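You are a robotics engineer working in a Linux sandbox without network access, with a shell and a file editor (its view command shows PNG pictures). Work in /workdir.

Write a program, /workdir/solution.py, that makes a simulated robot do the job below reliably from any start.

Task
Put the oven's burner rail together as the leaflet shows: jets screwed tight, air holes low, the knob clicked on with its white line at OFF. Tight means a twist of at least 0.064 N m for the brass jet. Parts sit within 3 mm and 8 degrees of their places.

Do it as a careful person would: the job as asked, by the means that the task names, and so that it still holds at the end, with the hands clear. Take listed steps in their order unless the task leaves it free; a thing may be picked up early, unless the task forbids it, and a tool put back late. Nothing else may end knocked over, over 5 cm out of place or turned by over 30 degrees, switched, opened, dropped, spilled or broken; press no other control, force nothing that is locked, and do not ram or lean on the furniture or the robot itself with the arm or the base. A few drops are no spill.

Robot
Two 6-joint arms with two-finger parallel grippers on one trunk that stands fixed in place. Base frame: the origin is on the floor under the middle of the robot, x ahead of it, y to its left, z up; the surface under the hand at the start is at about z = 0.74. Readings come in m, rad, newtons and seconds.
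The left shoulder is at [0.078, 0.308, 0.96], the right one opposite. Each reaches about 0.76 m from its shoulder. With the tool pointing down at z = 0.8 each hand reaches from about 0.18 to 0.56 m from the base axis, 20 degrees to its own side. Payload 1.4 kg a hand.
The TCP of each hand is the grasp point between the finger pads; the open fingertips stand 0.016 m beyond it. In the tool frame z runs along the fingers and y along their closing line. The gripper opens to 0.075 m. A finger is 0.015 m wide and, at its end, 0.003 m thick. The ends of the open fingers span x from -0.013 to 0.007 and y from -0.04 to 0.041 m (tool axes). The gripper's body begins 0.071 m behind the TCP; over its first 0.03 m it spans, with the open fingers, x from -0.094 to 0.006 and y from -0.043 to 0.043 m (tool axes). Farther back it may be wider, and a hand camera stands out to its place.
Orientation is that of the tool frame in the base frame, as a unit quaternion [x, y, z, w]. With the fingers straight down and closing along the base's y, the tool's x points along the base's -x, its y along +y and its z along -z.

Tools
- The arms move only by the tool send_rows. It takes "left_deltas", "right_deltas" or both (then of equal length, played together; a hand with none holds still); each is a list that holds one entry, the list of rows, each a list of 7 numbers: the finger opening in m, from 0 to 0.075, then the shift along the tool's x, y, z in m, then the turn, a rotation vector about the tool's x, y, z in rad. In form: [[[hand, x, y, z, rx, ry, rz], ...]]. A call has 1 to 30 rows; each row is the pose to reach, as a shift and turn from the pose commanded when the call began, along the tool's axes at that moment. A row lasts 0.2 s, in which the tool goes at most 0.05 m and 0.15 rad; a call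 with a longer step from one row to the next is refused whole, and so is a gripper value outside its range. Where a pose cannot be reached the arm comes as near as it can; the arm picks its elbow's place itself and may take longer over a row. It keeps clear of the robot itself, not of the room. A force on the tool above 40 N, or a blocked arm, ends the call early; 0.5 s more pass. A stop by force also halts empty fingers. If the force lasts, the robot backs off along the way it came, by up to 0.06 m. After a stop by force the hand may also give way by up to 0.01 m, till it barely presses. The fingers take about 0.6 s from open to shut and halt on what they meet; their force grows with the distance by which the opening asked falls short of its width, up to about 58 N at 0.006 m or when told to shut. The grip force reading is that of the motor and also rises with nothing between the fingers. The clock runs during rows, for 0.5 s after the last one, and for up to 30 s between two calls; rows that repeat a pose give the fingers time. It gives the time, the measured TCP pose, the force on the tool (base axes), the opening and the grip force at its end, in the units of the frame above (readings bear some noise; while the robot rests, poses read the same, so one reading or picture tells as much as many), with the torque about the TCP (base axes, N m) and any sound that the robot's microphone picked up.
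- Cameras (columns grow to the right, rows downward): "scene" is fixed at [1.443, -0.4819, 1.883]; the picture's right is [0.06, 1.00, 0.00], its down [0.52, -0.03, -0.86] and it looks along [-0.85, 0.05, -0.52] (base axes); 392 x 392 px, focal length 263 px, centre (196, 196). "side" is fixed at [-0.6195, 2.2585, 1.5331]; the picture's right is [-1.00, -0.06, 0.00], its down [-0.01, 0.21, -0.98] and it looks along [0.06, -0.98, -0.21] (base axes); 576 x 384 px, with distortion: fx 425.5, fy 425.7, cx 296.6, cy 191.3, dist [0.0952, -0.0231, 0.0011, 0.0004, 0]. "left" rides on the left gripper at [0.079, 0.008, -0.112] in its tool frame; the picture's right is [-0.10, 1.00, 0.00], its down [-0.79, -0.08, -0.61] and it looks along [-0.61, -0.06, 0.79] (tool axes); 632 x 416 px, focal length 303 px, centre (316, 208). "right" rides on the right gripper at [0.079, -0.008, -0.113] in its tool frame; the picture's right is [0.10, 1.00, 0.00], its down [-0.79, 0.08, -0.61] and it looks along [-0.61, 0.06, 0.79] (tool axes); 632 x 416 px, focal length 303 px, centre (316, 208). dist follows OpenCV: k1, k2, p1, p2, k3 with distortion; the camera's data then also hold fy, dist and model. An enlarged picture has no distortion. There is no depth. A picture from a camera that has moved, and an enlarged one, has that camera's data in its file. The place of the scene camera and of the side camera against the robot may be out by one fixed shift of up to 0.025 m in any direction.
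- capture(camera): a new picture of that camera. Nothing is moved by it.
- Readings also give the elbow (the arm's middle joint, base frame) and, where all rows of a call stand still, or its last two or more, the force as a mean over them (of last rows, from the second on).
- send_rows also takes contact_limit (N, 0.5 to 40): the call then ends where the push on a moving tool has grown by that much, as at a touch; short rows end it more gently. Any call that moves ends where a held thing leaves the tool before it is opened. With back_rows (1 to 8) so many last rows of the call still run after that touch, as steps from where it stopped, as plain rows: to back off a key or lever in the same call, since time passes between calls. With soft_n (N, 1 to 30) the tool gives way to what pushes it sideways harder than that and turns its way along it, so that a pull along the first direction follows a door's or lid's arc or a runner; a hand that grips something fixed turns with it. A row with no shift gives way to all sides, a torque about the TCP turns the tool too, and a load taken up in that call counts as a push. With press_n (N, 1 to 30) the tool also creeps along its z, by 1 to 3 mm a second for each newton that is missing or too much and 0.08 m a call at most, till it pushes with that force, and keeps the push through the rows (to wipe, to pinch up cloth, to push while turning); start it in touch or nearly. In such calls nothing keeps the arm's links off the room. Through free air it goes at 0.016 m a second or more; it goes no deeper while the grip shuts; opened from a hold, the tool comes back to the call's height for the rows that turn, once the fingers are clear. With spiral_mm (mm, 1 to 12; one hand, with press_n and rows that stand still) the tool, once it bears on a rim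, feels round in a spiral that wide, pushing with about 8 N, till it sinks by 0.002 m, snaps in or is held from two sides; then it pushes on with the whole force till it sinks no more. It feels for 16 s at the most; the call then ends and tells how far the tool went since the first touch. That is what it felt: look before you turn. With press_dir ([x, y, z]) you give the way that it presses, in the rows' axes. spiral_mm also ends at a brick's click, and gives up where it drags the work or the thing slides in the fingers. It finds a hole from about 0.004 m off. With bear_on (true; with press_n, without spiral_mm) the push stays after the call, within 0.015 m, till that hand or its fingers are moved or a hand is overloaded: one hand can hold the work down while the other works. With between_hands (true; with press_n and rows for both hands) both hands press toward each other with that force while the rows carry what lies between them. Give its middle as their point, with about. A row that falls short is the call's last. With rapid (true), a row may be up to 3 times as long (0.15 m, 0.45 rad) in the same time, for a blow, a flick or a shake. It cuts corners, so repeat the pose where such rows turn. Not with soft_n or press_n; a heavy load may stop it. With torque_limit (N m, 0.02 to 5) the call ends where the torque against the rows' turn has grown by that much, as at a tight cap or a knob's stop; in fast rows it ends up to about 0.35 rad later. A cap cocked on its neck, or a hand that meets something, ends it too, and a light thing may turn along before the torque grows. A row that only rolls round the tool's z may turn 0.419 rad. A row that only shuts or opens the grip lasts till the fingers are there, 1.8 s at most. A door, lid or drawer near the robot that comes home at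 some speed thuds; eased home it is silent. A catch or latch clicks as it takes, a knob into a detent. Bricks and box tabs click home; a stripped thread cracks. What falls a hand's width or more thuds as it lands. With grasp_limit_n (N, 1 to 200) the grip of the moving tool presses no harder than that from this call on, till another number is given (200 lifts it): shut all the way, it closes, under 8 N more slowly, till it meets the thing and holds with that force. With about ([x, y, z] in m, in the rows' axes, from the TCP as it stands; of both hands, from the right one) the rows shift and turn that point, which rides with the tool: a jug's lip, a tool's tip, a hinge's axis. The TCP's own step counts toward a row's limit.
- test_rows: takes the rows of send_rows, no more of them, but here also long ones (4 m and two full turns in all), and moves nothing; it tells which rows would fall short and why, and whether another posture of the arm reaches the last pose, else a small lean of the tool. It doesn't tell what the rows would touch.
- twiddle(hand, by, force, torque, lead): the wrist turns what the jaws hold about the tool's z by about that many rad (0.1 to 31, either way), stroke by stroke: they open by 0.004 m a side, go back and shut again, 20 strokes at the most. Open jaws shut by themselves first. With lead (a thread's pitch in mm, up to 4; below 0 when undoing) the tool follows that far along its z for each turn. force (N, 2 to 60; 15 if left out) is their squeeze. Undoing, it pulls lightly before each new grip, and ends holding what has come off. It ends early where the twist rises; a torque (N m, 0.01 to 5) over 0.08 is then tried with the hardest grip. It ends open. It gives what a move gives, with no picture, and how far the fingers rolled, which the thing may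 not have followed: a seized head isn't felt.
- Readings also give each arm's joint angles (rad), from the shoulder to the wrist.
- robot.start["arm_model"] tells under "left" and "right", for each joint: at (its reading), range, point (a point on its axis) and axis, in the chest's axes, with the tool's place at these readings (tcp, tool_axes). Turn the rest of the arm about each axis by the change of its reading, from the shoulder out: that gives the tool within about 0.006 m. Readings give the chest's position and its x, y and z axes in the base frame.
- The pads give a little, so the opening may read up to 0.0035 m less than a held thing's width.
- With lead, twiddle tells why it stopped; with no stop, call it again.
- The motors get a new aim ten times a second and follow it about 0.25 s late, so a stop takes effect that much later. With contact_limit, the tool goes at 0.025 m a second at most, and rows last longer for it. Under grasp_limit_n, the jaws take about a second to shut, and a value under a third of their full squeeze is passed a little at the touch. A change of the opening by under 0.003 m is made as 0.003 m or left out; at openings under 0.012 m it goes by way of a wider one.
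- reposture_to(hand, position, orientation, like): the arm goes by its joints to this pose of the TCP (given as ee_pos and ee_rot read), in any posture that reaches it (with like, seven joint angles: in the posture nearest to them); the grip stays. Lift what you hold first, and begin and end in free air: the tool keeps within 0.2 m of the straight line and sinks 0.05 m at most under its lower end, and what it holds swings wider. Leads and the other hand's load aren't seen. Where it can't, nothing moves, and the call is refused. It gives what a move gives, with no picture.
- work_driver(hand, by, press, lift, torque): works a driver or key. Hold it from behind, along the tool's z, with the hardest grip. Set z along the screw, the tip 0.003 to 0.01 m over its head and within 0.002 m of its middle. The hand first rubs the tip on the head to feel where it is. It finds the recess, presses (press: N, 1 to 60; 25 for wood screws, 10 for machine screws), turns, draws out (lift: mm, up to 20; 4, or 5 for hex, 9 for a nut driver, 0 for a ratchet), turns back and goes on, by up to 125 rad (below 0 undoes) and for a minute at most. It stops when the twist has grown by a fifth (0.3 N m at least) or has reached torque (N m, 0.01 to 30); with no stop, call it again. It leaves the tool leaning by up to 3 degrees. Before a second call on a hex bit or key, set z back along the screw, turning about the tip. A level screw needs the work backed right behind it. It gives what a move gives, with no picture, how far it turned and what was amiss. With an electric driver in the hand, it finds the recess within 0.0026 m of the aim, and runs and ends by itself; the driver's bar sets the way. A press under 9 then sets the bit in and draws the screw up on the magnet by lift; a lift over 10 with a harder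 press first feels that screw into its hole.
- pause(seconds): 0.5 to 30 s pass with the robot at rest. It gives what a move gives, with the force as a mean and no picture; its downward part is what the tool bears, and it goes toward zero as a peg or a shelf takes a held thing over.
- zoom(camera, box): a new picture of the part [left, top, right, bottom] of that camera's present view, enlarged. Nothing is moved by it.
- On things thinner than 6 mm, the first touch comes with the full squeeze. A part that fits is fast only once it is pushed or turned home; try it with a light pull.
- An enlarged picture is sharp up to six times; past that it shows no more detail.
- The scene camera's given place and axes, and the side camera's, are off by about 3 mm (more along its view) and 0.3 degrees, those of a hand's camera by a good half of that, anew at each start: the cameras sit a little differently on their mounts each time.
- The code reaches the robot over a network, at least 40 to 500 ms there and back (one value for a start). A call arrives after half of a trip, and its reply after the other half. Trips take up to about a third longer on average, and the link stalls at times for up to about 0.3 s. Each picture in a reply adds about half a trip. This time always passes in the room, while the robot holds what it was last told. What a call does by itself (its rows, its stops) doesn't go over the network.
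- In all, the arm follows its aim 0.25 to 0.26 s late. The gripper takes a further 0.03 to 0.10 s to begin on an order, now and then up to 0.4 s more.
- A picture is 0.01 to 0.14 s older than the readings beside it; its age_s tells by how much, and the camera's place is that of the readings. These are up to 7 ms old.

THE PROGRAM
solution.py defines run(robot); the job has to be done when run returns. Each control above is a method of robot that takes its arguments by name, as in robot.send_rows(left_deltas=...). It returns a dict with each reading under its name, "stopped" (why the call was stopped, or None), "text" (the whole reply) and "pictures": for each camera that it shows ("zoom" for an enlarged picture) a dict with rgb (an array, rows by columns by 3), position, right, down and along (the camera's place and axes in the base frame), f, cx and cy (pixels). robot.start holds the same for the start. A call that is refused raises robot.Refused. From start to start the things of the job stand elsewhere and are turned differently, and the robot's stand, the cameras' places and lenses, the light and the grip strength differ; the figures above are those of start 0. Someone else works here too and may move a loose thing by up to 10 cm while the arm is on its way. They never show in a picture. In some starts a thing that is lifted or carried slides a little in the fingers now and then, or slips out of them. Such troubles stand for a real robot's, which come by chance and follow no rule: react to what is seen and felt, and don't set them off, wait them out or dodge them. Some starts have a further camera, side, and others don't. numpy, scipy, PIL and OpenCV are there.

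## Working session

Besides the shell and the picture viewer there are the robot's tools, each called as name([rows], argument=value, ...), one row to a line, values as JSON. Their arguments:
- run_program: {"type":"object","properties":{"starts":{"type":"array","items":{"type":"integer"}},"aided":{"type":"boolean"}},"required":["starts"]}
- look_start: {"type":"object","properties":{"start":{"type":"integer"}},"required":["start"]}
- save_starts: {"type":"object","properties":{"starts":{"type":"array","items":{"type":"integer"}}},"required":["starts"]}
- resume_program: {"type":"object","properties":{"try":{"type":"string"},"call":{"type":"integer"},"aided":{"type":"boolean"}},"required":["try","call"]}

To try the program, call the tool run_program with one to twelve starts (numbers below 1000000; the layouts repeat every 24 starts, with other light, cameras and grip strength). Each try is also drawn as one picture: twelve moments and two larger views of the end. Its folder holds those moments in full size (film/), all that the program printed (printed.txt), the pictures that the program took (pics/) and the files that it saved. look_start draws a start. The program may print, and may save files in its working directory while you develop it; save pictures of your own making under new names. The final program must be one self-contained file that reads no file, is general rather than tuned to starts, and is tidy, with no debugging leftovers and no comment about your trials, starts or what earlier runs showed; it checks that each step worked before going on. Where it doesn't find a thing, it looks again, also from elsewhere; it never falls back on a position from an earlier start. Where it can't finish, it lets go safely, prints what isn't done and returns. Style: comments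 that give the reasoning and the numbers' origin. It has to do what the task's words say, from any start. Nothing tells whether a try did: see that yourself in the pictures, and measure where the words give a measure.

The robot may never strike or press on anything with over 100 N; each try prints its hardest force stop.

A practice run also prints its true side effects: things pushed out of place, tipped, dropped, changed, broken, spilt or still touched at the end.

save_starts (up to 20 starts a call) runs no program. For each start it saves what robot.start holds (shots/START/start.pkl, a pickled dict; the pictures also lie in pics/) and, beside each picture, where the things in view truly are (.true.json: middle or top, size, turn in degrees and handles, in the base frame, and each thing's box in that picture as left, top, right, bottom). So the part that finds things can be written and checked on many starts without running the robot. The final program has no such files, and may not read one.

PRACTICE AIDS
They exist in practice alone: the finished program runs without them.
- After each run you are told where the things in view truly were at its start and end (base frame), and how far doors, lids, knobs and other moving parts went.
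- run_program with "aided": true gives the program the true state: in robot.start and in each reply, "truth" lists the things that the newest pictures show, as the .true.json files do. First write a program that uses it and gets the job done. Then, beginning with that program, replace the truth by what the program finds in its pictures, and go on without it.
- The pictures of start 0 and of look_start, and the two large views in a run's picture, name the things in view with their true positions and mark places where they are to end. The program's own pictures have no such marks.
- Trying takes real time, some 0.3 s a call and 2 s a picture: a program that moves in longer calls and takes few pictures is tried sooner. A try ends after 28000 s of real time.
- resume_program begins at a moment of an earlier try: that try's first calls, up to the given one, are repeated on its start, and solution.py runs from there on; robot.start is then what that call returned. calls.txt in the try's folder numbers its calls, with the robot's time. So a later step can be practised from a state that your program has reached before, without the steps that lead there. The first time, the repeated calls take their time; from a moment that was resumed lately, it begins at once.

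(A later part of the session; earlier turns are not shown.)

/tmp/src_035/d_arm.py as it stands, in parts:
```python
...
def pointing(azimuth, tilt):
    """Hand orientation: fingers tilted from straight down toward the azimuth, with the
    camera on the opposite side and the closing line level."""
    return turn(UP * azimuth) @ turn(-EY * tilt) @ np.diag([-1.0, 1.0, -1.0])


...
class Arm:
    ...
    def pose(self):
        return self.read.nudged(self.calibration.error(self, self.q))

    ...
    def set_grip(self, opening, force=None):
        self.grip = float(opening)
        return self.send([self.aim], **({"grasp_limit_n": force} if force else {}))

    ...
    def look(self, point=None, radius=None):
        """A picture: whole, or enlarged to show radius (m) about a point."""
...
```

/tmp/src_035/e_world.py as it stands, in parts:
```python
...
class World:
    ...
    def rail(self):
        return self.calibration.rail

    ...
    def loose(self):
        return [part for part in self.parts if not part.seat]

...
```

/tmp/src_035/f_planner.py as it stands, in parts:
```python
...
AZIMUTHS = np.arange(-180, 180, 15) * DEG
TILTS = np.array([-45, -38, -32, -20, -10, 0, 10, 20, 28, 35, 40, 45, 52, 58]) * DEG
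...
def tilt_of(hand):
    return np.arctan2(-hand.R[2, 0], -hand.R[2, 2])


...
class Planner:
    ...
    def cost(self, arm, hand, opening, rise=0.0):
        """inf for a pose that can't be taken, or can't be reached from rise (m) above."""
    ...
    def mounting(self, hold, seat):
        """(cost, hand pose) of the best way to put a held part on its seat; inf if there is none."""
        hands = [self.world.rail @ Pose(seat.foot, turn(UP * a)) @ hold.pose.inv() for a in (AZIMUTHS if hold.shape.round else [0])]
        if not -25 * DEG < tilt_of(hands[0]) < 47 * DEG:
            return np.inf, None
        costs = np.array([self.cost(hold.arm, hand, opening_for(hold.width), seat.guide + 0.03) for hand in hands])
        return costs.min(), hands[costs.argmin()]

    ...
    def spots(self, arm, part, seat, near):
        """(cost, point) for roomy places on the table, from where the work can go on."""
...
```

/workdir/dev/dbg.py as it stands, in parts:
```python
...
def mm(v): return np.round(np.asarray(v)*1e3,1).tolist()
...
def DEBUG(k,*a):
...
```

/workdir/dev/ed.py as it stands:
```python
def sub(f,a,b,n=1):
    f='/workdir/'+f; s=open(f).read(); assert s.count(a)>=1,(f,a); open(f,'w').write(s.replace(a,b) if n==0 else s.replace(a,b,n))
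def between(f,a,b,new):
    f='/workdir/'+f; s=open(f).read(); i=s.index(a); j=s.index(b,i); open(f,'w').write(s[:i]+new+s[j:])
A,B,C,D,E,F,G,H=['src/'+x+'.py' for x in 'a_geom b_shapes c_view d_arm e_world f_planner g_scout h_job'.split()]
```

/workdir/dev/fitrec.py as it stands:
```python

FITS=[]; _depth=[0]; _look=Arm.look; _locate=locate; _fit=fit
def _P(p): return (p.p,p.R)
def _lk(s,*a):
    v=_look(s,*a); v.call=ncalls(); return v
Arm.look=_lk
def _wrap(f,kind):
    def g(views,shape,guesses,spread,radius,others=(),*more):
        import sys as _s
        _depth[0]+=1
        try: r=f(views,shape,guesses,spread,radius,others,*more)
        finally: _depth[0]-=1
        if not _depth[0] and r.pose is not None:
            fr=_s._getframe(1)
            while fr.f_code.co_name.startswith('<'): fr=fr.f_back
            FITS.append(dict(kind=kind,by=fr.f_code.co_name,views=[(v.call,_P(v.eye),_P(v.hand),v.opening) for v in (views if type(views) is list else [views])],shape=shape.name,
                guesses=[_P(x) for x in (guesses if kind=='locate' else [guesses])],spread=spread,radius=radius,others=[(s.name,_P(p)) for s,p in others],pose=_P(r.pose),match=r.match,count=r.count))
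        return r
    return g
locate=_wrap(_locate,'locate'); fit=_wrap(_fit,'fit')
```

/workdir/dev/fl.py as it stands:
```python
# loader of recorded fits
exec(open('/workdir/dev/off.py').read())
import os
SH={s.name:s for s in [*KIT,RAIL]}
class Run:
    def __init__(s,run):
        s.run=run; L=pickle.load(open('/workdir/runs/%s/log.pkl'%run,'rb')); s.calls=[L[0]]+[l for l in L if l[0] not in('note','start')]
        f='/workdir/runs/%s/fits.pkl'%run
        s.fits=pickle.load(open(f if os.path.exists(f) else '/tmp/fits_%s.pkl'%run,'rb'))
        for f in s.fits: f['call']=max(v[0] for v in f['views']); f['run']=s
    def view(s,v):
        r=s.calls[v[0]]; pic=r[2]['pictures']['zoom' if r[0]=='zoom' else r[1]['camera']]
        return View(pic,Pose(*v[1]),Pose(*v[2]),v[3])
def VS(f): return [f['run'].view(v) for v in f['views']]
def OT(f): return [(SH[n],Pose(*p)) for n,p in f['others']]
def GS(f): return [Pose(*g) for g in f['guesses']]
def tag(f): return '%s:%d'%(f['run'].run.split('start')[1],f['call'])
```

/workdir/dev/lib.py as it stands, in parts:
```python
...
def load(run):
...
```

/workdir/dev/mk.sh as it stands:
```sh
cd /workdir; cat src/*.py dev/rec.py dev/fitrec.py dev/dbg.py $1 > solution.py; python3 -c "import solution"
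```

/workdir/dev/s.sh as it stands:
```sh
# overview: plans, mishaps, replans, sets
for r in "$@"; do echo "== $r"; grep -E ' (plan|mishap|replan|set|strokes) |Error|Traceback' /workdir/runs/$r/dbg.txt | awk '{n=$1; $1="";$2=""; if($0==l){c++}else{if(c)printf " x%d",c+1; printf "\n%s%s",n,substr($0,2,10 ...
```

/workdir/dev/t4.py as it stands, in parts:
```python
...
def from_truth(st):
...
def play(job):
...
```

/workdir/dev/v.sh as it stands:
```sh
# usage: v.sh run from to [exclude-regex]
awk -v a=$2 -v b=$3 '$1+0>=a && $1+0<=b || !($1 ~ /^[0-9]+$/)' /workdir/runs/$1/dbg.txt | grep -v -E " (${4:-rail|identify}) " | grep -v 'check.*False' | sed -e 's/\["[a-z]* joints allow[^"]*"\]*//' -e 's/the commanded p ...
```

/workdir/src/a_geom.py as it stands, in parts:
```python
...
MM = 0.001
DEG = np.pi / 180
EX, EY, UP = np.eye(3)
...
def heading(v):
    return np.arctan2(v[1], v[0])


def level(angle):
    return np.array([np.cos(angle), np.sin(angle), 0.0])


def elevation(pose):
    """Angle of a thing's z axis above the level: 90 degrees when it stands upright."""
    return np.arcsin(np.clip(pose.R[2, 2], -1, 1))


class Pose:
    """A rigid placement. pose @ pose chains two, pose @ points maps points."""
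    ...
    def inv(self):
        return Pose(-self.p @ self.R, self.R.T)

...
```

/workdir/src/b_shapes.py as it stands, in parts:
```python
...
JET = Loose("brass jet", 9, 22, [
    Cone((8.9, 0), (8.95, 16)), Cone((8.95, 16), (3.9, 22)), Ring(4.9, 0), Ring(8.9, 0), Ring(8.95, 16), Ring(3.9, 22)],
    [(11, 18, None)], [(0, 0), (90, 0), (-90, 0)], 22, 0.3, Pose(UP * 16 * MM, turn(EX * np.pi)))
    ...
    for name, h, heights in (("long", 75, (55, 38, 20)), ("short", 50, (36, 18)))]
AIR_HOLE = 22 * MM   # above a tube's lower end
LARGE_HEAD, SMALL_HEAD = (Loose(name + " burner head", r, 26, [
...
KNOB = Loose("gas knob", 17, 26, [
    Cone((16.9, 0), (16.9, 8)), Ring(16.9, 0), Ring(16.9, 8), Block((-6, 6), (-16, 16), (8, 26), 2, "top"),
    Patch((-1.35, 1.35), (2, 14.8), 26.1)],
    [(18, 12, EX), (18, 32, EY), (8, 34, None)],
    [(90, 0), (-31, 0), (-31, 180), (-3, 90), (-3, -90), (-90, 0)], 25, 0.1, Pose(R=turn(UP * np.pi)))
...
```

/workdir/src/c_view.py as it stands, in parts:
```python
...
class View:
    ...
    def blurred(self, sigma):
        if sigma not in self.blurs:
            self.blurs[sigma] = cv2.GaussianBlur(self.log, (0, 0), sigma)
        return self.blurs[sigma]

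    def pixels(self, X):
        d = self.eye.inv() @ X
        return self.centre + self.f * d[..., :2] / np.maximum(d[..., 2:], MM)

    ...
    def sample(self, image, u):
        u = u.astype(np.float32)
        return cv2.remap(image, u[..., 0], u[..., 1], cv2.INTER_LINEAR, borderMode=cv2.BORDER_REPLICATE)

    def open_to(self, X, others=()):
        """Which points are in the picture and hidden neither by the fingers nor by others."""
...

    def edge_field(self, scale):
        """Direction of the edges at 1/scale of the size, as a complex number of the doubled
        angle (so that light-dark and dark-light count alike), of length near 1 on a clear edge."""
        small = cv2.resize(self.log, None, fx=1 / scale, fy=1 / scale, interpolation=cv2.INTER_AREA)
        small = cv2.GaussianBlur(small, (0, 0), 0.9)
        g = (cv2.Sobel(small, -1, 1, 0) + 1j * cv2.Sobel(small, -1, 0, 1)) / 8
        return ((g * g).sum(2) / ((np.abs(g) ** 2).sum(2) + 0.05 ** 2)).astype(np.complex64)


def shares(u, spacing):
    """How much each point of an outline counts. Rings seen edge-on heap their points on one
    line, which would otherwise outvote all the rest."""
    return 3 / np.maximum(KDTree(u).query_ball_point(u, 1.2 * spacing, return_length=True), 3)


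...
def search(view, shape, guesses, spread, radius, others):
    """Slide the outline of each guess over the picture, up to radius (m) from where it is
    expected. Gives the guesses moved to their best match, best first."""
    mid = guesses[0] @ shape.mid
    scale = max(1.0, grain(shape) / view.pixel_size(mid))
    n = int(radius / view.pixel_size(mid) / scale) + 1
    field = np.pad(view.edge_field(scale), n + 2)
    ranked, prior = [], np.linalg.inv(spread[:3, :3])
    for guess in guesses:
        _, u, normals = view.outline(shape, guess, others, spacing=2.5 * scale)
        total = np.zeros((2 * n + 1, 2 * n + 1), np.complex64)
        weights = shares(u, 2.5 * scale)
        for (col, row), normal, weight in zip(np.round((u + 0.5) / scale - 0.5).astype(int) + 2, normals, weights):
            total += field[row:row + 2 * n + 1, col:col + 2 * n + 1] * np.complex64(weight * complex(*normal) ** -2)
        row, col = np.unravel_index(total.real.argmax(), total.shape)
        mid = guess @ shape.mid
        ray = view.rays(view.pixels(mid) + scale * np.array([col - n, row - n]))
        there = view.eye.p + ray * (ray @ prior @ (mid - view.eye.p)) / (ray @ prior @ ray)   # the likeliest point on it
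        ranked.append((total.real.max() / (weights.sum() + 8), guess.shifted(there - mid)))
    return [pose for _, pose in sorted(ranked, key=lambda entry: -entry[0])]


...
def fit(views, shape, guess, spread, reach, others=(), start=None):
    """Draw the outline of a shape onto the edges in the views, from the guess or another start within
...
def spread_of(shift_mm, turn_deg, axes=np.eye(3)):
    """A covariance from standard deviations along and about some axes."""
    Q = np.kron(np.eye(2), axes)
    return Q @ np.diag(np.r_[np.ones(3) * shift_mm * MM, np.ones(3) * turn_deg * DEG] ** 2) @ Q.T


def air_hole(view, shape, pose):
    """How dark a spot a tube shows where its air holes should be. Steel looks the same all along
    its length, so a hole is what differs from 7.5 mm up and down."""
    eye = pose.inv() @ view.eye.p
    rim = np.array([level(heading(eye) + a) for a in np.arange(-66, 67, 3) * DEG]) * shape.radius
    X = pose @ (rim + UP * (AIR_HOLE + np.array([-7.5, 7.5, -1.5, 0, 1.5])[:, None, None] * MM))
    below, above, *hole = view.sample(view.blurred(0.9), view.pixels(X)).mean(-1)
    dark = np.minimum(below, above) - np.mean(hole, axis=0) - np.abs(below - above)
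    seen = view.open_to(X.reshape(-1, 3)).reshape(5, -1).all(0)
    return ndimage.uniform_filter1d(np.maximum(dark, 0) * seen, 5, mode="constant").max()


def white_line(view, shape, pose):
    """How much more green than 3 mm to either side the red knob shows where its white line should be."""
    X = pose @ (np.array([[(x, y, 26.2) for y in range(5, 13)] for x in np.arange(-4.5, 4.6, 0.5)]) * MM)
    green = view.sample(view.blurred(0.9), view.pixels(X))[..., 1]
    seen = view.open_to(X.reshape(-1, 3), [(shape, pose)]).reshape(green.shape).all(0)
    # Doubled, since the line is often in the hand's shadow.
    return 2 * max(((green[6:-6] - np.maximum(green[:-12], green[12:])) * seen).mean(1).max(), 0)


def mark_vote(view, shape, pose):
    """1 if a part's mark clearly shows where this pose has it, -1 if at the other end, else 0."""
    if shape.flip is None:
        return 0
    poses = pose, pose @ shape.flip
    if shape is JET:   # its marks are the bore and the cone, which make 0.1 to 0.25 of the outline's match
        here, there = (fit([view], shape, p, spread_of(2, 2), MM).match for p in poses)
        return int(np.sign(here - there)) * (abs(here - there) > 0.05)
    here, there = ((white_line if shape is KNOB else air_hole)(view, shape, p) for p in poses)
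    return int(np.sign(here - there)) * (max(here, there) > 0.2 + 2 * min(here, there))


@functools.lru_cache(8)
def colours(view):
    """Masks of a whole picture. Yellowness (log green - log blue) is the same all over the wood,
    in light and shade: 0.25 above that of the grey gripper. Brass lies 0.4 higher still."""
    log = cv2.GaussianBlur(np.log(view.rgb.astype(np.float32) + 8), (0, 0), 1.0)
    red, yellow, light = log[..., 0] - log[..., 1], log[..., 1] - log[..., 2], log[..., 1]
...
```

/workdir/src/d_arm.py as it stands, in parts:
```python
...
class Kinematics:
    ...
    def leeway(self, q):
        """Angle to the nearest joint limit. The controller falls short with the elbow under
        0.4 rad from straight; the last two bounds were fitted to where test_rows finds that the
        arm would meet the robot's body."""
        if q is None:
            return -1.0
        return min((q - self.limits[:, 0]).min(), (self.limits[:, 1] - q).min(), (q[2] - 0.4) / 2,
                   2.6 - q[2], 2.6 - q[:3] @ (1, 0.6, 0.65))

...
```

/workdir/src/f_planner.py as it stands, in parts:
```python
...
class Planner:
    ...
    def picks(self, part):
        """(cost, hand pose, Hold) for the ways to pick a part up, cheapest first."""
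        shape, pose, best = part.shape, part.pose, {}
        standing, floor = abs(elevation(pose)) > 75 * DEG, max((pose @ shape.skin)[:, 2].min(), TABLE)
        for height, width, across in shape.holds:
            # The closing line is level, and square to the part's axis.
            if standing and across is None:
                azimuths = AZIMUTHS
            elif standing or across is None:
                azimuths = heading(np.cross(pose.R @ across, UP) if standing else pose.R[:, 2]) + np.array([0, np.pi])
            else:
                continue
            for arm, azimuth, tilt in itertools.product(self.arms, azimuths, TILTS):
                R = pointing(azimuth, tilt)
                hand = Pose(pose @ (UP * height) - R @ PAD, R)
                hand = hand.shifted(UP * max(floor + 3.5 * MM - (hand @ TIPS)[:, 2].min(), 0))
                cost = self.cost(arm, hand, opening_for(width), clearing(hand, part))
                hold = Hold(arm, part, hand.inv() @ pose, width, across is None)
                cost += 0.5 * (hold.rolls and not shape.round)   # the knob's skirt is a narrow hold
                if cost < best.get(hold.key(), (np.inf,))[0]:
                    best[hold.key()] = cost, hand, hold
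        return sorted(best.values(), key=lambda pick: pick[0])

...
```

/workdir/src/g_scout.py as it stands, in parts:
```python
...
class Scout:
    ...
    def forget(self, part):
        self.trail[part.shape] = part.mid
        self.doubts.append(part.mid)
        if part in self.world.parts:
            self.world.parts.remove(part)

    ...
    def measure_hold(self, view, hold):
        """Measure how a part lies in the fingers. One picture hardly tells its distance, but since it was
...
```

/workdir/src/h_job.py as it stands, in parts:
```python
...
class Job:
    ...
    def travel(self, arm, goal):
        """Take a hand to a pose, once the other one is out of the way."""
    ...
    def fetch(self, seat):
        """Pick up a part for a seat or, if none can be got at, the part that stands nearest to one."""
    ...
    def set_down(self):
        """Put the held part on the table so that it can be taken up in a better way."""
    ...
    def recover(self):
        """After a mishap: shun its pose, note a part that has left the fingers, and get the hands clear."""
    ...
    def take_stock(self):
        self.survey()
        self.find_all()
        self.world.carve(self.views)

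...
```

View /tmp/m1.png

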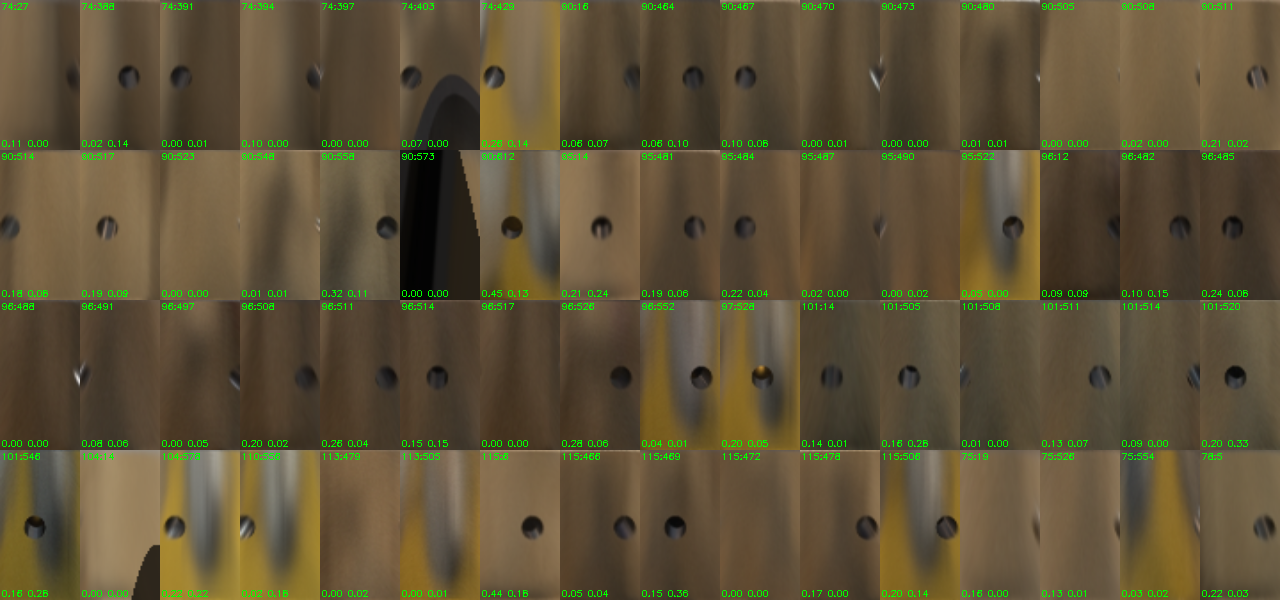

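```bash
cd /workdir; cat > /tmp/q.py <<'E'
import pickle,numpy as np,cv2
from scipy import ndimage
T=pickle.load(open('/tmp/tubes1.pkl','rb'))+pickle.load(open('/tmp/tubes2.pkl','rb'))
def hole(t,r):
    im=t['im'].astype(np.float32); gz=np.gradient(im,axis=0)/0.5; ga=np.gradient(im,axis=1)/0.647
    g=ga+1j*gz; F=(g*g).sum(2)/((np.abs(g)**2).sum(2)+0.04**2)*t['seen']
    z,a=np.mgrid[-10:11,-8:9]; d=a*0.647+1j*z*0.5; ring=np.exp(-.5*((np.abs(d)-r)/0.35)**2); K=ring*np.conj(d/(abs(d)+1e-9))**2/ring.sum()
    S=(cv2.filter2D(F.real,-1,K.real,borderType=cv2.BORDER_CONSTANT)-cv2.filter2D(F.imag,-1,K.imag,borderType=cv2.BORDER_CONSTANT))
    S[:12]=0;S[-12:]=0
    i,j=np.unravel_index(S.argmax(),S.shape); a,b,c=S[i-1:i+2,j]
    return S.max(),0.5*(i+0.5*(a-c)/(a-2*b+c-1e-9)),j
for r in(3.2,3.5,3.8,4.1): print(r,np.percentile([hole(t,r)[0] for t in T],[50,75,90]))
for h in(0.05,0.075):
  for by in('identify','check','measure_hold','standing'):
    H=[(*hole(t,3.5),t['tag']) for t in T if abs(t['h']-h)<1e-6 and t['by']==by]
    for lo,hi in((0.3,0.4),(0.4,0.5),(0.5,1)):
        z=[x[1] for x in H if lo<x[0]<=hi]
        if z: print(h,by,lo,len(z),'of',len(H),np.round(np.percentile(z,[0,5,25,50,75,95,100]),1))
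E
python3 /tmp/q.py
```

```text
3.2 [0.47097936 0.60537305 0.72357929]
3.5 [0.51974988 0.72007415 0.82588848]
3.8 [0.59439117 0.81370848 0.89622331]
4.1 [0.59672877 0.81625396 0.88074526]
0.05 identify 0.3 4 of 37 [ 6.2  6.2  6.5 16.2 25.9 26.  26. ]
0.05 identify 0.4 5 of 37 [23.8 23.8 24.1 24.5 24.8 25.1 25.2]
0.05 identify 0.5 14 of 37 [23.8 23.8 23.8 24.  24.  24.3 24.5]
0.05 check 0.3 5 of 111 [23.6 23.7 23.9 24.2 24.7 31.  32.6]
0.05 check 0.4 12 of 111 [23.7 23.8 24.2 24.3 24.6 24.9 24.9]
0.05 check 0.5 53 of 111 [23.5 23.7 24.  24.1 24.2 24.4 24.5]
0.05 measure_hold 0.3 10 of 113 [ 7.6  7.8 11.1 24.3 24.7 28.2 30.4]
0.05 measure_hold 0.4 15 of 113 [23.9 24.  24.1 24.2 24.3 24.4 24.5]
0.05 measure_hold 0.5 59 of 113 [23.8 23.9 24.  24.1 24.2 24.5 24.8]
0.05 standing 0.3 5 of 26 [ 8.9  9.1 10.  10.8 11.  21.8 24.5]
0.05 standing 0.4 5 of 26 [13.5 15.6 24.1 24.2 24.6 24.6 24.6]
0.05 standing 0.5 12 of 26 [24.  24.  24.  24.1 24.2 24.3 24.3]
0.075 identify 0.3 7 of 57 [ 8.  12.7 24.  24.8 26.2 56.3 68.8]
0.075 identify 0.4 7 of 57 [23.8 23.9 24.3 24.3 24.4 24.7 24.8]
0.075 identify 0.5 24 of 57 [22.7 23.6 23.9 24.1 24.3 24.5 24.8]
0.075 check 0.3 7 of 111 [ 6.2  6.2 15.3 24.4 24.9 25.4 25.5]
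0.075 check 0.4 9 of 111 [23.9 23.9 24.1 24.3 24.5 29.2 32.3]
0.075 check 0.5 63 of 111 [22.6 23.8 24.  24.2 24.4 24.8 51.1]
0.075 measure_hold 0.3 17 of 207 [23.  23.5 24.2 24.4 60.2 63.  67.1]
0.075 measure_hold 0.4 18 of 207 [22.1 22.5 24.  24.2 24.4 29.  52.2]
0.075 measure_hold 0.5 122 of 207 [22.7 23.7 24.  24.1 24.3 24.9 25.4]
0.075 standing 0.3 7 of 54 [16.4 18.6 23.8 24.  27.9 33.6 34.5]
0.075 standing 0.4 9 of 54 [15.  18.7 24.4 24.4 24.5 24.7 24.8]
0.075 standing 0.5 26 of 54 [23.5 24.  24.1 24.2 24.3 24.5 24.5]
```

```bash
cd /workdir; python3 - <<'E'
exec(open('/workdir/dev/ed.py').read())
sub(B,"AIR_HOLE = 22 * MM   # above a tube's lower end","AIR_HOLE, AIR_HOLE_RADIUS = 24 * MM, 3.95 * MM   # above a tube's lower end")
between(C,'    def edge_field','def shares','''
def edge_field(image, faint):
    """Direction of an image's edges, as a complex number of the doubled angle (so that light-dark and
    dark-light count alike). Its length is near 1 where the slope per pixel is well above faint."""
    g = (cv2.Sobel(image, -1, 1, 0) + 1j * cv2.Sobel(image, -1, 0, 1)) / 8
    return ((g * g).sum(2) / ((np.abs(g) ** 2).sum(2) + faint ** 2)).astype(np.complex64)


''')
sub(C,'''    field = np.pad(view.edge_field(scale), n + 2)
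''','''    small = cv2.resize(view.log, None, fx=1 / scale, fy=1 / scale, interpolation=cv2.INTER_AREA)
    field = np.pad(edge_field(cv2.GaussianBlur(small, (0, 0), 0.9), 0.05), n + 2)
''')
between(C,'def air_hole','def white_line','''def air_hole(view, shape, pose):
    """How far below a tube's middle an air hole shows, or 0. On the unrolled mantle it is a circle."""
    cell, facing = 0.5 * MM, heading(pose.inv() @ view.eye.p)
    rim = np.array([level(facing + a) for a in np.arange(-1.15, 1.15, cell / shape.radius)]) * shape.radius
    heights = np.arange(AIR_HOLE - 8 * MM, shape.height - AIR_HOLE + 8 * MM, cell)
    X = pose @ (rim + UP * heights[:, None, None])
    field = edge_field(view.sample(view.blurred(0.9), view.pixels(X)), 0.02) * view.open_to(X.reshape(-1, 3)).reshape(X.shape[:2])
    rows, cols = np.mgrid[-10:11, -10:11] * cell
    ring = np.exp(-0.5 * ((np.hypot(rows, cols) - AIR_HOLE_RADIUS) / (0.7 * cell)) ** 2)
    score = signal.fftconvolve(field, ring / ring.sum() * np.exp(-2j * np.arctan2(rows, cols)), "same").real.max(1)
    near = np.abs(heights - heights[score.argmax()]) < 1.5 * cell
    below = shape.height / 2 - np.average(heights[near], weights=score[near] - score[near].min() + 1e-6)
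    return below * (score.max() > 0.5 and abs(abs(below) - shape.height / 2 + AIR_HOLE) < 1.5 * MM)


''')
between(C,'''    poses = pose, pose @ shape.flip''','@functools.lru_cache(8)','''    poses = pose, pose @ shape.flip
    if shape in TUBES:   # the short one's holes are just 1 mm off its middle; they are measured to 0.25 mm
        lead, least = air_hole(view, shape, pose), 0.4 * MM
    elif shape is JET:   # its marks are the bore and the cone, which make 0.1 to 0.25 of the outline's match
        here, there = (fit([view], shape, p, spread_of(2, 2), MM).match for p in poses)
        lead, least = here - there, 0.05
    else:
        here, there = (white_line(view, shape, p) for p in poses)
        lead, least = here - there, 0.2 + min(here, there)
    return int(np.sign(lead)) * (abs(lead) > least)


''')
sub(A,'from scipy import ndimage','from scipy import ndimage, signal')
E
grep -n -B3 -A3 '^def edge_field' src/c_view.py; cat > dev/t32.py <<'E'
exec(open('/workdir/dev/fl.py').read())
D=collections.defaultdict(list)
for run in sys.argv[1:]:
    R=Run(run); by={}
    for f in R.fits:
        if 'tube' in f['shape'] and f['by'] in('check','identify','measure_hold','standing') and f['match']>0.55:
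            k=f['call'],f['by']
            if k not in by or f['match']>by[k]['match']: by[k]=f
    for f in by.values():
        V=VS(f)[0]
        if V.f<320: continue
        sh=SH[f['shape']]; pose=Pose(*f['pose'])
        D[sh.name].append((mark_vote(V,sh,pose),mark_vote(V,sh,pose@sh.flip),air_hole(V,sh,pose)*1e3,tag(f)))
    del R
for k,v in D.items():
    print(k,np.bincount([x[0]+1 for x in v]),np.bincount([x[1]+1 for x in v]),np.round(np.percentile([x[2] for x in v if x[2]],[0,5,25,50,75,95,100]),2).tolist(),[x for x in v if x[0]<0])
E
export OMP_NUM_THREADS=1; (python3 dev/t32.py 035_start{75,78,82,85,87,88,90,92,93,94} 032_start{55,57,59,62,65,76} > /tmp/o1.txt &) ; python3 dev/t32.py 036_start{74,90,94,95,96,97,101,104,110,113,115}; sleep 15; cat /tmp/o1.txt
```

```text
81-        return offset, height[k] * (merit[k] > 0)
82-
83-
84:def edge_field(image, faint):
85-    """Direction of an image's edges, as a complex number of the doubled angle (so that light-dark and
86-    dark-light count alike). Its length is near 1 where the slope per pixel is well above faint."""
87-    g = (cv2.Sobel(image, -1, 1, 0) + 1j * cv2.Sobel(image, -1, 0, 1)) / 8
long mixer tube [ 0 80 99] [99 80] [12.27, 12.73, 13.24, 13.28, 13.55, 13.76, 14.79] []
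short mixer tube [ 0 43 84] [84 43] [0.29, 0.7, 0.78, 0.83, 0.93, 1.16, 1.27] []
long mixer tube [  1  99 150] [150  99   1] [-13.69, 12.87, 13.26, 13.31, 13.45, 13.69, 14.8] [(np.int64(-1), np.int64(1), np.float64(-13.688301461255014), '65:649')]
short mixer tube [ 0 95 65] [65 95] [0.58, 0.73, 0.79, 0.83, 0.91, 1.18, 1.25] []
```

```bash
cd /workdir; cat > dev/t33.py <<'E'
exec(open('/workdir/dev/t4.py').read().split("if __name__")[0])
full=list(KNOB.holds)
for st in map(int,sys.argv[1:]):
    o=''
    for holds in(full,full[:2]):
        KNOB.holds=holds; job=from_truth(st); W=job.world
        for seat in job.seats[:-1]:
            part=next(p for p in W.parts if p.shape is seat.shape and not p.seat); seat.done=True; part.seat=seat; seat.part=part; part.pose=seat.pose(W.rail)
        job.seats=job.seats[-1:]; o+=play(job)
    print(st,o,flush=True)
E
export OMP_NUM_THREADS=1; (python3 dev/t33.py $(seq 0 11) > /tmp/o1.txt &); python3 dev/t33.py $(seq 12 23); sleep 5; cat /tmp/o1.txt; grep -h 'plan.*gakn' runs/03[256]_*/dbg.txt | awk '{print $NF}' | sort | uniq -c
```

```text
12  | R135/45>M29/45 | L12/-0>s-30/-0 L60/28>M-4/28
13  | L-86/28>M5/28 | L-86/28>M5/28
14  | L29/-0>s-30/-0 L-90/35>M-61/35 | L29/-0>s-30/-0 L-30/20>M-1/20
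15  | R53/28>M6/28 | R53/28>M6/28
16  | L-66/28>M-1/28 | L-66/28>M-1/28
17  | L-96/28>M-8/28 | L-96/28>M-8/28
18  | R135/35>M-27/35 | R156/20>M-6/20
19  | L45/-20>M-120/-20 | L-97/20>s-30/20 L-120/28>M8/28
20  | L-111/28>M-10/28 | L-111/28>M-10/28
21  | L-43/10>M5/10 | L-43/10>M5/10
22  | L-82/28>M3/28 | L-82/28>M3/28
23  | L-60/-10>M-130/-10 | L-3/10>s-30/10 L60/28>M17/28
0  | R90/28>M-5/28 | R90/28>M-5/28
1  | L-13/28>M2/28 | L-13/28>M2/28
2  | L45/10>M-66/10 | L25/20>s-30/20 L60/10>M4/10
3  | L-62/28>M-1/28 | L-62/28>M-1/28
4  | L-8/28>M-2/28 | L-8/28>M-2/28
5  | L-75/-10>s-30/-10 L-90/-20>M-148/-20 | L-75/-10>s-30/-10 R60/28>M2/28
6  | L-141/35>M-1/35 | L-141/35>M-1/35
7  | L-2/28>M-1/28 | L-2/28>M-1/28
8  | L31/28>M-7/28 | L31/28>M-7/28
9  | R96/28>M23/28 | R96/28>M23/28
10  | L-105/28>M0/28 | L-105/28>M0/28
11  | L10/20>M2/20 | L10/20>M2/20
     23 w12
      1 w32
     10 w34
```

```bash
cd /workdir; python3 - <<'E'
exec(open('/workdir/dev/ed.py').read())
sub(F,'''            if standing and across is None:
                azimuths = AZIMUTHS
''','''            if standing and across is None:
                # Upright, the knob's skirt is too low for the fingertips; they would ride up onto the fin.
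                azimuths = AZIMUTHS if shape.round or elevation(pose) < 0 else []
''')
sub(F,'''                cost += 0.5 * (hold.rolls and not shape.round)   # the knob's skirt is a narrow hold
''','')
E
python3 - <<'E'
import pickle,glob,re
for d in sorted(glob.glob('/workdir/runs/03[256]_*')):
    try: t=open(d+'/dbg.txt').read()
    except: continue
    if 'fell short' not in t: continue
    L=pickle.load(open(d+'/log.pkl','rb'))
    for n,(k,kw,r) in enumerate(L):
        if k=='send_rows' and 'out of reach' in r['text']:
            s='left' if 'left_deltas' in kw else 'right'
            print(d[-6:],n,s,len(kw[s+'_deltas'][0]),r[s+'_ee_pos'],r[s+'_joint angles'],re.search(r'as far as the arm can: (.*)',r['text'])[1][:130])
E
W=150 sh dev/v.sh 036_start101 680 712 'rail|settle'; W=150 sh dev/v.sh 036_start110 340 356 'rail|identify'
```

```text
tart62 476 left 13 [0.2234, 0.275, 0.8846] [0.188, -0.211, 0.0, 2.395, 0.92, 1.637, 0.12] row 5 (row 5: the arm would meet the robot's body; short by 0.005 m and 0.157 rad)
tart62 634 right 26 [0.2814, 0.1543, 0.8448] [1.267, 1.15, 0.0, 0.641, 1.466, 2.271, 1.869] row 25 (row 25: the arm would meet the robot's body; short by 0.005 m and 0.0 rad)
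tart75 311 right 21 [0.2678, 0.1216, 0.8211] [1.213, 1.087, 0.0, 0.826, 1.459, 2.089, 1.99] row 1 (row 1: the arm would meet the robot's body; short by 0.011 m and 0.017 rad)
tart75 317 right 21 [0.2692, 0.1267, 0.824] [1.216, 1.108, 0.0, 0.771, 1.487, 2.089, 2.005] row 2 (row 2: the arm would meet the robot's body; short by 0.01 m and 0.0 rad)
tart75 323 right 21 [0.2717, 0.1266, 0.8255] [1.211, 1.086, 0.0, 0.808, 1.457, 2.089, 2.009] row 2 (row 2: the arm would meet the robot's body; short by 0.011 m and 0.0 rad)
tart75 329 right 21 [0.2693, 0.1268, 0.8242] [1.215, 1.086, 0.0, 0.815, 1.452, 2.091, 2.004] row 2 (row 2: the arm would meet the robot's body; short by 0.009 m and 0.0 rad)
art104 315 right 20 [0.2373, 0.2425, 0.8013] [1.269, 1.225, 0.0, 0.623, 0.92, 1.719, 0.4] row 4 (row 4: the arm would meet the robot's body; short by 0.014 m and 0.035 rad)
art110 557 left 15 [0.2451, 0.28, 0.8909] [0.161, -0.3, 0.0, 2.423, 0.824, 1.62, -0.038] row 11 (row 11: the arm would meet the robot's body; short by 0.006 m and 0.0 rad)
art110 760 right 26 [0.285, 0.1552, 0.8452] [1.262, 1.143, 0.0, 0.654, 1.443, 2.278, 1.85] row 25 (row 25: the arm would meet the robot's body; short by 0.007 m and 0.0 rad)
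tart95 193 right 30 [0.3153, 0.2264, 0.7766] [1.22, 1.283, 0.0, 0.653, 0.826, 2.114, 0.812] row 2 (row 2: the arm would meet the robot's body; short by 0.018 m and 0.0 rad)
686 1822s identify labuhe 0.15 n72 [456.2,24.6,758.6] el90  true[498.0,210.0,854.0] y77 t0
687 1822s identify labuhe 0.37 n128 [477.0,-212.5,776.0] el-2  true[310.0,-149.0,753.0] y152 t0
688 1822s identify labuhe 0.35 n179 [481.3,-159.0,754.1] el88  true[310.0,-149.0,753.0] y152 t0
695 1842s identify labuhe 0.71 n59 [564.8,30.6,753.3] el89  true[498.0,210.0,854.0] y77 t0
695 1842s vote labuhe 1
695 1842s mishap no hand can get at the large burner head
700 1852s identify labuhe 0.33 n96 [564.7,-12.0,760.1] el40  true[498.0,210.0,854.0] y77 t0
704 1860s identify labuhe 0.28 n194 [575.6,-1.3,764.8] el40  true[498.0,210.0,854.0] y77 t0
705 1860s identify labuhe 0.37 n178 [559.1,120.3,761.3] el42  true[498.0,210.0,854.0] y77 t0
706 1860s identify labuhe 0.42 n175 [601.4,-19.1,767.4] el-2  true[498.0,210.0,854.0] y77 t0
707 1860s identify labuhe 0.41 n69 [545.5,120.3,812.4] el-0  true[498.0,210.0,854.0] y77 t0
711 1876s identify labuhe 0.80 n187 [314.5,-153.4,751.8] el90  true[310.0,-149.0,753.0] y152 t0
711 1876s vote labuhe 1
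711 1876s plan left labuhe [316.5,-149.9,766.1] az-120 t28 w56
340 966s check brje 0.67 n123 [307.0,33.9,753.4] el89 (True,) true[315.0,44.0,751.0] y-57 t0
340 966s vote brje 1
342 974s settle [0.5,-0.3,0.3] w0.32 op36
343 975s grip 16.9 38.2
347 987s settle [-0.0,0.7,-2.2] w1.10 op17
349 987s hold 0.59 change [-0.3,0.3,8.8] [0.5,-11.1,0.8] at [1.4,0.1,31.1]
349 987s mishap the way to the last jet's seat has changed
353 1002s settle [-0.7,-0.1,-0.0] w0.48 op17
355 1002s hold 0.59 change [-0.5,-0.1,1.8] [-0.2,4.7,-0.5] at [0.9,-0.0,32.9]
```

```bash
cd /workdir; python3 - <<'E'
import pickle,glob,re,numpy as np
Q=[]
for d in sorted(glob.glob('/workdir/runs/03[256]_*')):
    try: L=pickle.load(open(d+'/log.pkl','rb'))
    except: continue
    for n,(k,kw,r) in enumerate(L):
        if k=='send_rows':
            s='left' if 'left_deltas' in kw else 'right'
            Q.append([s=='right','out of reach' in r['text'],*np.array(r[s+'_joint angles'])[[0,1,3,4,5,6]],*r[s+'_ee_pos']])
Q=np.array(Q); np.save('/tmp/Q.npy',Q)
np.set_printoptions(precision=2,suppress=True,linewidth=150)
s=Q[:,2:5]@(1,.6,.65); seen=set()
for q,x in sorted(zip(Q.tolist(),s),key=lambda e:e[0][2]):
    key=tuple(np.round(np.array(q[:5])*8))
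    if (x>2.3 or q[2]>1.1 or q[4]-q[3]>2.5) and key not in seen: seen.add(key); print(np.array(q),'%.2f'%x)
E
```

```text
[ 0.    0.   -0.02 -0.12  2.39  0.69  1.55  0.03  0.28  0.3   0.87] 1.46
[ 0.    1.    0.16 -0.3   2.42  0.82  1.62 -0.04  0.25  0.28  0.89] 1.56
[ 0.    0.    0.16 -0.33  2.3   0.98  1.62 -0.04  0.25  0.28  0.93] 1.46
[ 0.    0.    0.18 -0.16  2.37  0.92  1.62 -0.05  0.23  0.28  0.88] 1.63
[ 0.    1.    0.19 -0.21  2.4   0.92  1.64  0.12  0.22  0.28  0.88] 1.62
[ 0.    0.    0.19 -0.27  2.29  1.07  1.64  0.12  0.22  0.27  0.92] 1.51
[ 0.    0.    0.49  0.51  2.34 -0.24  2.22  0.82  0.42  0.2   0.76] 2.32
[ 0.    0.    0.5   0.55  2.29 -0.33  1.21 -0.5   0.39  0.08  0.75] 2.32
[ 0.    0.    0.51  0.36  2.5  -0.14  1.98  0.7   0.35  0.19  0.76] 2.35
[ 1.    0.    0.54  0.41  2.45 -0.28  1.26 -0.42  0.34 -0.1   0.76] 2.37
[0.   0.   0.55 0.7  2.05 0.36 0.94 1.5  0.28 0.01 0.78] 2.30
[ 0.    0.    0.56  0.33  2.43  0.07  1.45 -0.53  0.31  0.15  0.76] 2.34
[ 0.    0.    0.56  0.49  2.27 -0.22  1.44 -0.2   0.39  0.08  0.77] 2.33
[ 0.    0.    0.57  0.27  2.48 -0.16  1.78  0.34  0.35  0.14  0.78] 2.35
[ 0.    0.    0.58  0.37  2.5  -0.28  1.78  0.34  0.35  0.14  0.76] 2.43
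[ 1.    0.    0.59  0.29  2.47 -0.24  1.43 -0.15  0.34 -0.09  0.79] 2.37
[0.   0.   0.59 0.37 2.36 0.42 1.61 1.03 0.25 0.14 0.77] 2.34
[ 1.    0.    0.59  0.53  2.17 -0.19  1.44 -0.15  0.4  -0.05  0.77] 2.32
[ 1.    0.    0.59  0.38  2.5  -0.36  1.44 -0.15  0.33 -0.1   0.76] 2.45
[ 0.    0.    0.6   0.67  2.05  0.71  2.19 -1.11  0.35  0.26  0.8 ] 2.33
[ 1.    0.    0.6   0.41  2.31  0.34  0.99 -1.5   0.28 -0.09  0.77] 2.34
[ 0.    0.    0.6   0.71  2.04  0.68  2.19 -1.12  0.35  0.26  0.78] 2.35
[ 1.    0.    0.6   0.41  2.34  0.21  1.08 -1.18  0.28 -0.09  0.76] 2.37
[ 1.    0.    0.61  0.46  2.24  0.08  1.48 -0.16  0.34 -0.1   0.76] 2.34
[ 0.    0.    0.61  0.57  2.08  0.04  1.24 -0.6   0.37  0.04  0.76] 2.30
[ 0.    0.    0.62  0.41  2.25  0.51  1.2  -1.71  0.29  0.12  0.77] 2.33
[0.   0.   0.62 0.29 2.34 0.28 2.04 1.12 0.33 0.15 0.79] 2.32
[ 1.    0.    0.64  0.47  2.34 -0.28  1.71  0.25  0.37 -0.09  0.76] 2.44
[ 0.    0.    0.67  0.48  2.16  0.3   1.56 -0.39  0.32  0.11  0.77] 2.36
[ 1.    0.    0.68  0.66  1.9   0.59  0.93 -1.58  0.31 -0.02  0.76] 2.30
[ 0.    0.    0.68  0.41  2.13  0.4   1.55 -0.39  0.32  0.11  0.79] 2.31
[ 1.    0.    0.68  0.59  2.08  0.    1.11 -0.66  0.35 -0.    0.77] 2.38
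[ 1.    0.    0.68  0.51  2.05  0.09  1.11 -0.66  0.35 -0.    0.79] 2.32
[ 0.    0.    0.68  0.14  2.51  0.43  1.45 -0.95  0.24  0.18  0.79] 2.40
[ 0.    0.    0.69  0.04  2.46  0.59  1.45 -0.93  0.23  0.18  0.82] 2.31
[ 0.    0.    0.69  0.53  2.09  0.48  1.55 -0.06  0.29  0.11  0.76] 2.37
[ 0.    0.    0.69  0.49  2.06  0.56  1.55 -0.06  0.29  0.11  0.78] 2.32
[ 1.    0.    0.7   0.61  1.94  0.24  1.06 -1.08  0.35  0.01  0.78] 2.33
[0.   0.   0.72 0.41 2.31 0.09 1.66 0.2  0.3  0.1  0.76] 2.46
[0.   0.   0.73 0.65 1.86 0.59 1.61 0.64 0.3  0.05 0.76] 2.33
[ 0.    0.    0.73  0.68  1.79  0.77  1.09 -1.71  0.31  0.03  0.77] 2.31
[ 0.    0.    0.75  0.69  1.8   0.29  1.48 -0.21  0.37  0.    0.77] 2.33
[ 1.    0.    0.76  0.34  2.2  -0.01  1.19 -0.49  0.32  0.01  0.83] 2.39
[ 0.    0.    0.76  1.07  1.4   1.21  2.03 -0.67  0.35  0.16  0.77] 2.31
[ 1.    0.    0.76  0.81  1.63  0.66  0.8  -1.6   0.31  0.06  0.77] 2.30
[ 0.    0.    0.77  0.5   1.93  0.13  1.45 -0.2   0.38 -0.02  0.82] 2.32
[ 1.    0.    0.78  0.81  1.67  0.62  0.73 -1.65  0.29  0.06  0.77] 2.35
[ 1.    0.    0.78  0.45  2.23 -0.18  1.21 -0.47  0.32  0.01  0.79] 2.50
[0.   0.   0.78 0.76 1.66 0.71 1.62 0.2  0.32 0.04 0.77] 2.32
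[ 0.    0.    0.78  0.82  1.62  0.12  1.45 -0.22  0.42 -0.07  0.77] 2.32
[ 1.    0.    0.79  0.47  1.95  0.26  1.17 -0.64  0.33  0.03  0.82] 2.33
[ 1.    0.    0.79  0.57  1.97  0.12  1.15 -0.64  0.33  0.04  0.79] 2.41
[1.   0.   0.79 0.74 1.75 0.54 1.42 1.8  0.31 0.05 0.77] 2.37
[1.   0.   0.79 0.67 1.7  0.65 1.42 1.8  0.32 0.06 0.8 ] 2.30
[ 0.    0.    0.79  0.93  1.5   1.26  2.05 -0.58  0.34  0.16  0.81] 2.32
[ 0.    0.    0.79  0.96  1.5   1.24  2.05 -0.59  0.34  0.16  0.8 ] 2.35
[ 0.    0.    0.82  0.77  1.66  0.67  1.61 -0.37  0.33  0.04  0.76] 2.36
[ 0.    0.    0.82  0.88  1.47  0.32  2.01  0.78  0.45 -0.05  0.77] 2.30
[ 1.    0.    0.83  0.8   1.67  0.73  0.85 -1.66  0.27  0.05  0.76] 2.39
[0.   0.   0.83 0.47 1.94 0.38 2.1  1.04 0.37 0.03 0.82] 2.38
[ 0.    0.    0.84  0.98  1.37  1.27  1.95 -0.58  0.34  0.12  0.8 ] 2.32
[0.   0.   0.84 0.62 1.98 0.19 2.1  1.06 0.37 0.03 0.77] 2.50
[ 0.    0.    0.87  0.76  1.51  0.89  1.24 -1.69  0.32 -0.04  0.79] 2.31
[ 0.    0.    0.89  1.1   1.35  1.3   1.81 -0.3   0.28  0.11  0.76] 2.43
[ 0.    0.    0.89  0.87  1.43  0.67  1.31 -0.85  0.34 -0.06  0.77] 2.34
[ 0.    0.    0.92  0.93  1.31  1.05  1.59  0.04  0.29 -0.    0.79] 2.32
[ 0.    0.    0.92  0.99  1.23  0.47  1.51 -0.08  0.38 -0.13  0.77] 2.32
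[ 1.    0.    0.93  0.9   1.34  1.02  1.62 -0.16  0.3  -0.    0.79] 2.34
[ 0.    0.    0.94  0.92  1.3   0.59  1.38 -0.6   0.35 -0.11  0.78] 2.33
[0.   0.   0.94 0.74 1.61 1.01 2.17 1.96 0.33 0.03 0.79] 2.44
[ 0.    0.    0.95  0.59  1.65  0.71  1.6   0.23  0.29 -0.03  0.83] 2.37
[ 0.    0.    0.95  0.71  1.72  0.54  1.6   0.26  0.29 -0.03  0.77] 2.49
[ 0.    0.    0.95  1.11  1.06  0.23  1.51 -0.07  0.42 -0.21  0.78] 2.31
[ 0.    0.    0.95  1.11  1.06  0.23  1.51 -0.07  0.42 -0.21  0.78] 2.31
[ 0.    0.    0.99  0.99  1.13  0.84  1.16 -0.98  0.31 -0.14  0.79] 2.32
[ 1.    0.    0.99  1.17  0.97  0.31  1.33 -0.22  0.37  0.24  0.77] 2.32
[ 1.    0.    1.01  1.02  1.12  0.39  1.37 -0.24  0.35  0.21  0.79] 2.35
[ 0.    0.    1.03  0.97  1.24  1.03  1.26 -1.85  0.29 -0.1   0.77] 2.41
[ 0.    0.    1.03  0.87  1.16  1.2   1.27 -1.84  0.29 -0.1   0.83] 2.31
[1.   0.   1.04 0.92 1.19 1.15 1.76 0.28 0.28 0.04 0.81] 2.37
[ 1.    0.    1.05  1.12  0.92  0.32  1.24 -0.41  0.35  0.28  0.82] 2.32
[ 1.    0.    1.06  1.25  1.    1.38  1.98 -0.64  0.32 -0.03  0.76] 2.46
[ 0.    0.    1.06  1.05  0.96  0.81  1.73  0.55  0.33 -0.17  0.8 ] 2.31
[ 0.    0.    1.06  1.07  0.94  0.89  1.38 -0.8   0.32 -0.16  0.8 ] 2.31
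[ 0.    0.    1.06  1.04  0.96  0.89  1.37 -0.8   0.32 -0.16  0.8 ] 2.31
[ 0.    0.    1.06  1.08  0.99  0.81  1.37 -0.8   0.32 -0.16  0.78] 2.35
[1.   0.   1.06 1.02 1.1  1.19 2.26 1.88 0.35 0.07 0.79] 2.39
[ 0.    0.    1.06  1.11  0.87  1.14  1.6   0.04  0.29 -0.1   0.79] 2.30
[ 0.    0.    1.06  1.06  0.93  0.88  1.37 -0.8   0.32 -0.17  0.8 ] 2.31
[ 1.    0.    1.07  1.29  0.81  1.33  2.   -0.95  0.36  0.03  0.77] 2.37
[ 1.    0.    1.07  1.25  0.8   1.41  1.98 -0.95  0.35  0.03  0.79] 2.34
[1.   0.   1.07 0.97 1.05 1.29 2.25 1.87 0.34 0.07 0.83] 2.34
[1.   0.   1.07 1.07 1.11 1.14 2.26 1.89 0.34 0.07 0.77] 2.43
[ 1.    0.    1.11  1.13  0.59  1.3   1.22 -1.29  0.28  0.18  0.85] 2.17
[ 1.    0.    1.11  1.16  0.56  1.32  1.21 -1.29  0.28  0.18  0.84] 2.18
[1.   0.   1.12 1.06 1.03 0.39 1.73 0.33 0.34 0.24 0.8 ] 2.43
[ 0.    0.    1.18  0.97  1.14  1.07  1.59 -0.09  0.23 -0.09  0.8 ] 2.50
[1.   0.   1.19 1.03 0.71 1.03 1.71 0.35 0.27 0.2  0.87] 2.27
[ 0.    0.    1.19  0.92  1.07  1.19  1.59 -0.07  0.23 -0.09  0.84] 2.44
[ 1.    0.    1.2   1.1   0.71  0.77  0.99 -0.74  0.22  0.29  0.87] 2.32
[ 1.    0.    1.2   1.17  0.61  0.76  0.99 -0.74  0.22  0.3   0.86] 2.30
[ 1.    0.    1.2   1.44  0.43  1.53  2.02 -0.86  0.32  0.08  0.78] 2.35
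[ 1.    0.    1.2   1.45  0.44  1.53  2.02 -0.86  0.32  0.08  0.78] 2.36
[ 1.    0.    1.2   1.44  0.48  1.51  2.02 -0.86  0.32  0.08  0.78] 2.38
[ 1.    0.    1.2   1.11  0.52  0.92  0.99 -0.73  0.22  0.29  0.91] 2.21
[1.   0.   1.21 1.08 0.82 1.46 2.09 2.01 0.27 0.12 0.82] 2.39
[ 1.    0.    1.21  1.22  0.76  1.43  2.03 -0.84  0.31  0.07  0.81] 2.44
[1.   1.   1.21 1.09 0.81 1.46 2.09 2.01 0.27 0.13 0.83] 2.39
[1.   1.   1.21 1.09 0.83 1.46 2.09 1.99 0.27 0.12 0.82] 2.40
[1.   0.   1.22 0.95 0.93 1.47 2.09 2.01 0.26 0.11 0.86] 2.40
[1.   0.   1.22 1.37 0.56 0.78 2.1  0.81 0.32 0.24 0.76] 2.40
[1.   0.   1.22 1.28 0.56 0.94 2.12 0.81 0.32 0.22 0.8 ] 2.35
[1.   0.   1.22 0.95 0.95 1.48 2.09 1.99 0.26 0.1  0.85] 2.41
[1.   1.   1.22 1.28 0.65 0.83 2.11 0.81 0.32 0.23 0.78] 2.41
[ 1.    0.    1.23  1.24  0.85  1.33  2.   -0.99  0.3   0.07  0.78] 2.52
[ 1.    0.    1.24  1.31  0.78  1.33  2.01 -0.97  0.3   0.08  0.76] 2.53
[1.   1.   1.26 1.14 0.65 1.44 2.28 1.85 0.28 0.16 0.85] 2.37
[1.   0.   1.27 0.99 0.81 1.47 2.27 1.87 0.27 0.13 0.88] 2.39
```

```bash
cd /workdir; python3 - <<'E'
exec(open('/workdir/dev/ed.py').read())
sub(D,'''0.4 rad from straight; the last two bounds were fitted to where test_rows finds that the
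        arm would meet the robot's body."""''','''0.4 rad from straight; the last three bounds were fitted to where it reports that the
        arm would meet the robot's body."""''')
sub(D,"2.6 - q[2], 2.6 - q[:3] @ (1, 0.6, 0.65))","2.6 - q[2] + min(q[1], 0), 2.6 - q[:3] @ (1, 0.6, 0.65), 1.25 - q[0])")
E
cat > dev/x_drop.py <<'E'

import types
def main(robot):
    job=Job(robot); job.take_stock(); W,P=job.world,job.planner
    rng=np.random.default_rng(int(robot.start['left_ee_pos'][0]*1e4))
    for seat in (job.seats[7],job.seats[9],job.seats[6]):
        for _ in range(5):
            if not job.hold:
                try: job.fetch(seat)
                except Mishap as m: DEBUG('mishap',m); job.recover()
        hold=job.hold; arm=hold.arm
        for other in W.loose():
            if other.shape is seat.shape: other.seat=types.SimpleNamespace(pose=lambda rail,rel=W.rail.inv()@other.pose:rail@rel)
        spot=next(P.spots(arm,hold.part,seat,arm.pose.p))[1]; t0=tilt_of(hold.pose.inv())
        hands=[Pose(spot+UP*rng.uniform(.06,.12),pointing(a,t)) for a in AZIMUTHS for t in TILTS if abs(t-t0)>55*DEG]
        hands=[h for h in hands if np.isfinite(P.cost(arm,h,0.075))]
        if not hands: hands=[Pose(spot+UP*.12,arm.pose.R)]
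        job.travel(arm,hands[rng.integers(len(hands))])
        hold.part.pose=arm.pose@hold.pose; arm.set_grip(0.075); job.scout.forget(hold.part); arm.load,job.hold=0.0,None
        DEBUG('DROPPED',seat.name,mm(hold.part.mid),'el%.0f'%(elevation(hold.part.pose)/DEG)); job.recover(); P.troubled.clear()
        for n in range(16):
            try:
                if job.hold:
                    ok=np.isfinite(P.mounting(job.hold,seat)[0]) and job.hold.shape is seat.shape
                    if ok:
                        job.scout.measure_hold(job.hold.arm.look(job.hold.arm.pose@job.hold.pose@seat.shape.mid,0.05),job.hold); DEBUG('READY',seat.name,n)
                    job.set_down()
                    if ok: break
                else: job.fetch(seat)
            except Mishap as m:
                DEBUG('mishap',m); job.recover()
                if 'not found' in str(m): return
        else: DEBUG('FAILED',seat.name); return
E
sed -i "s/plan|mishap|replan|set|strokes/plan|mishap|replan|set|strokes|DROPPED|READY|FAILED/" dev/s.sh
sh dev/mk.sh dev/x_drop.py; export OMP_NUM_THREADS=1; (python3 dev/t4.py $(seq 0 11) > /tmp/o1.txt &); python3 dev/t4.py $(seq 12 23) > /tmp/o2.txt; sleep 10; cat /tmp/o1.txt /tmp/o2.txt | awk '{n=gsub(/>s/,">s"); print $1,$2,"sets",n,($0~/NO|LOOP/?$0:"")}' | tr '\n' ';'
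```

```text
Still running in the background as job /tmp/bash_jobs.1000/99d26a6223eb (pid 29296).
```

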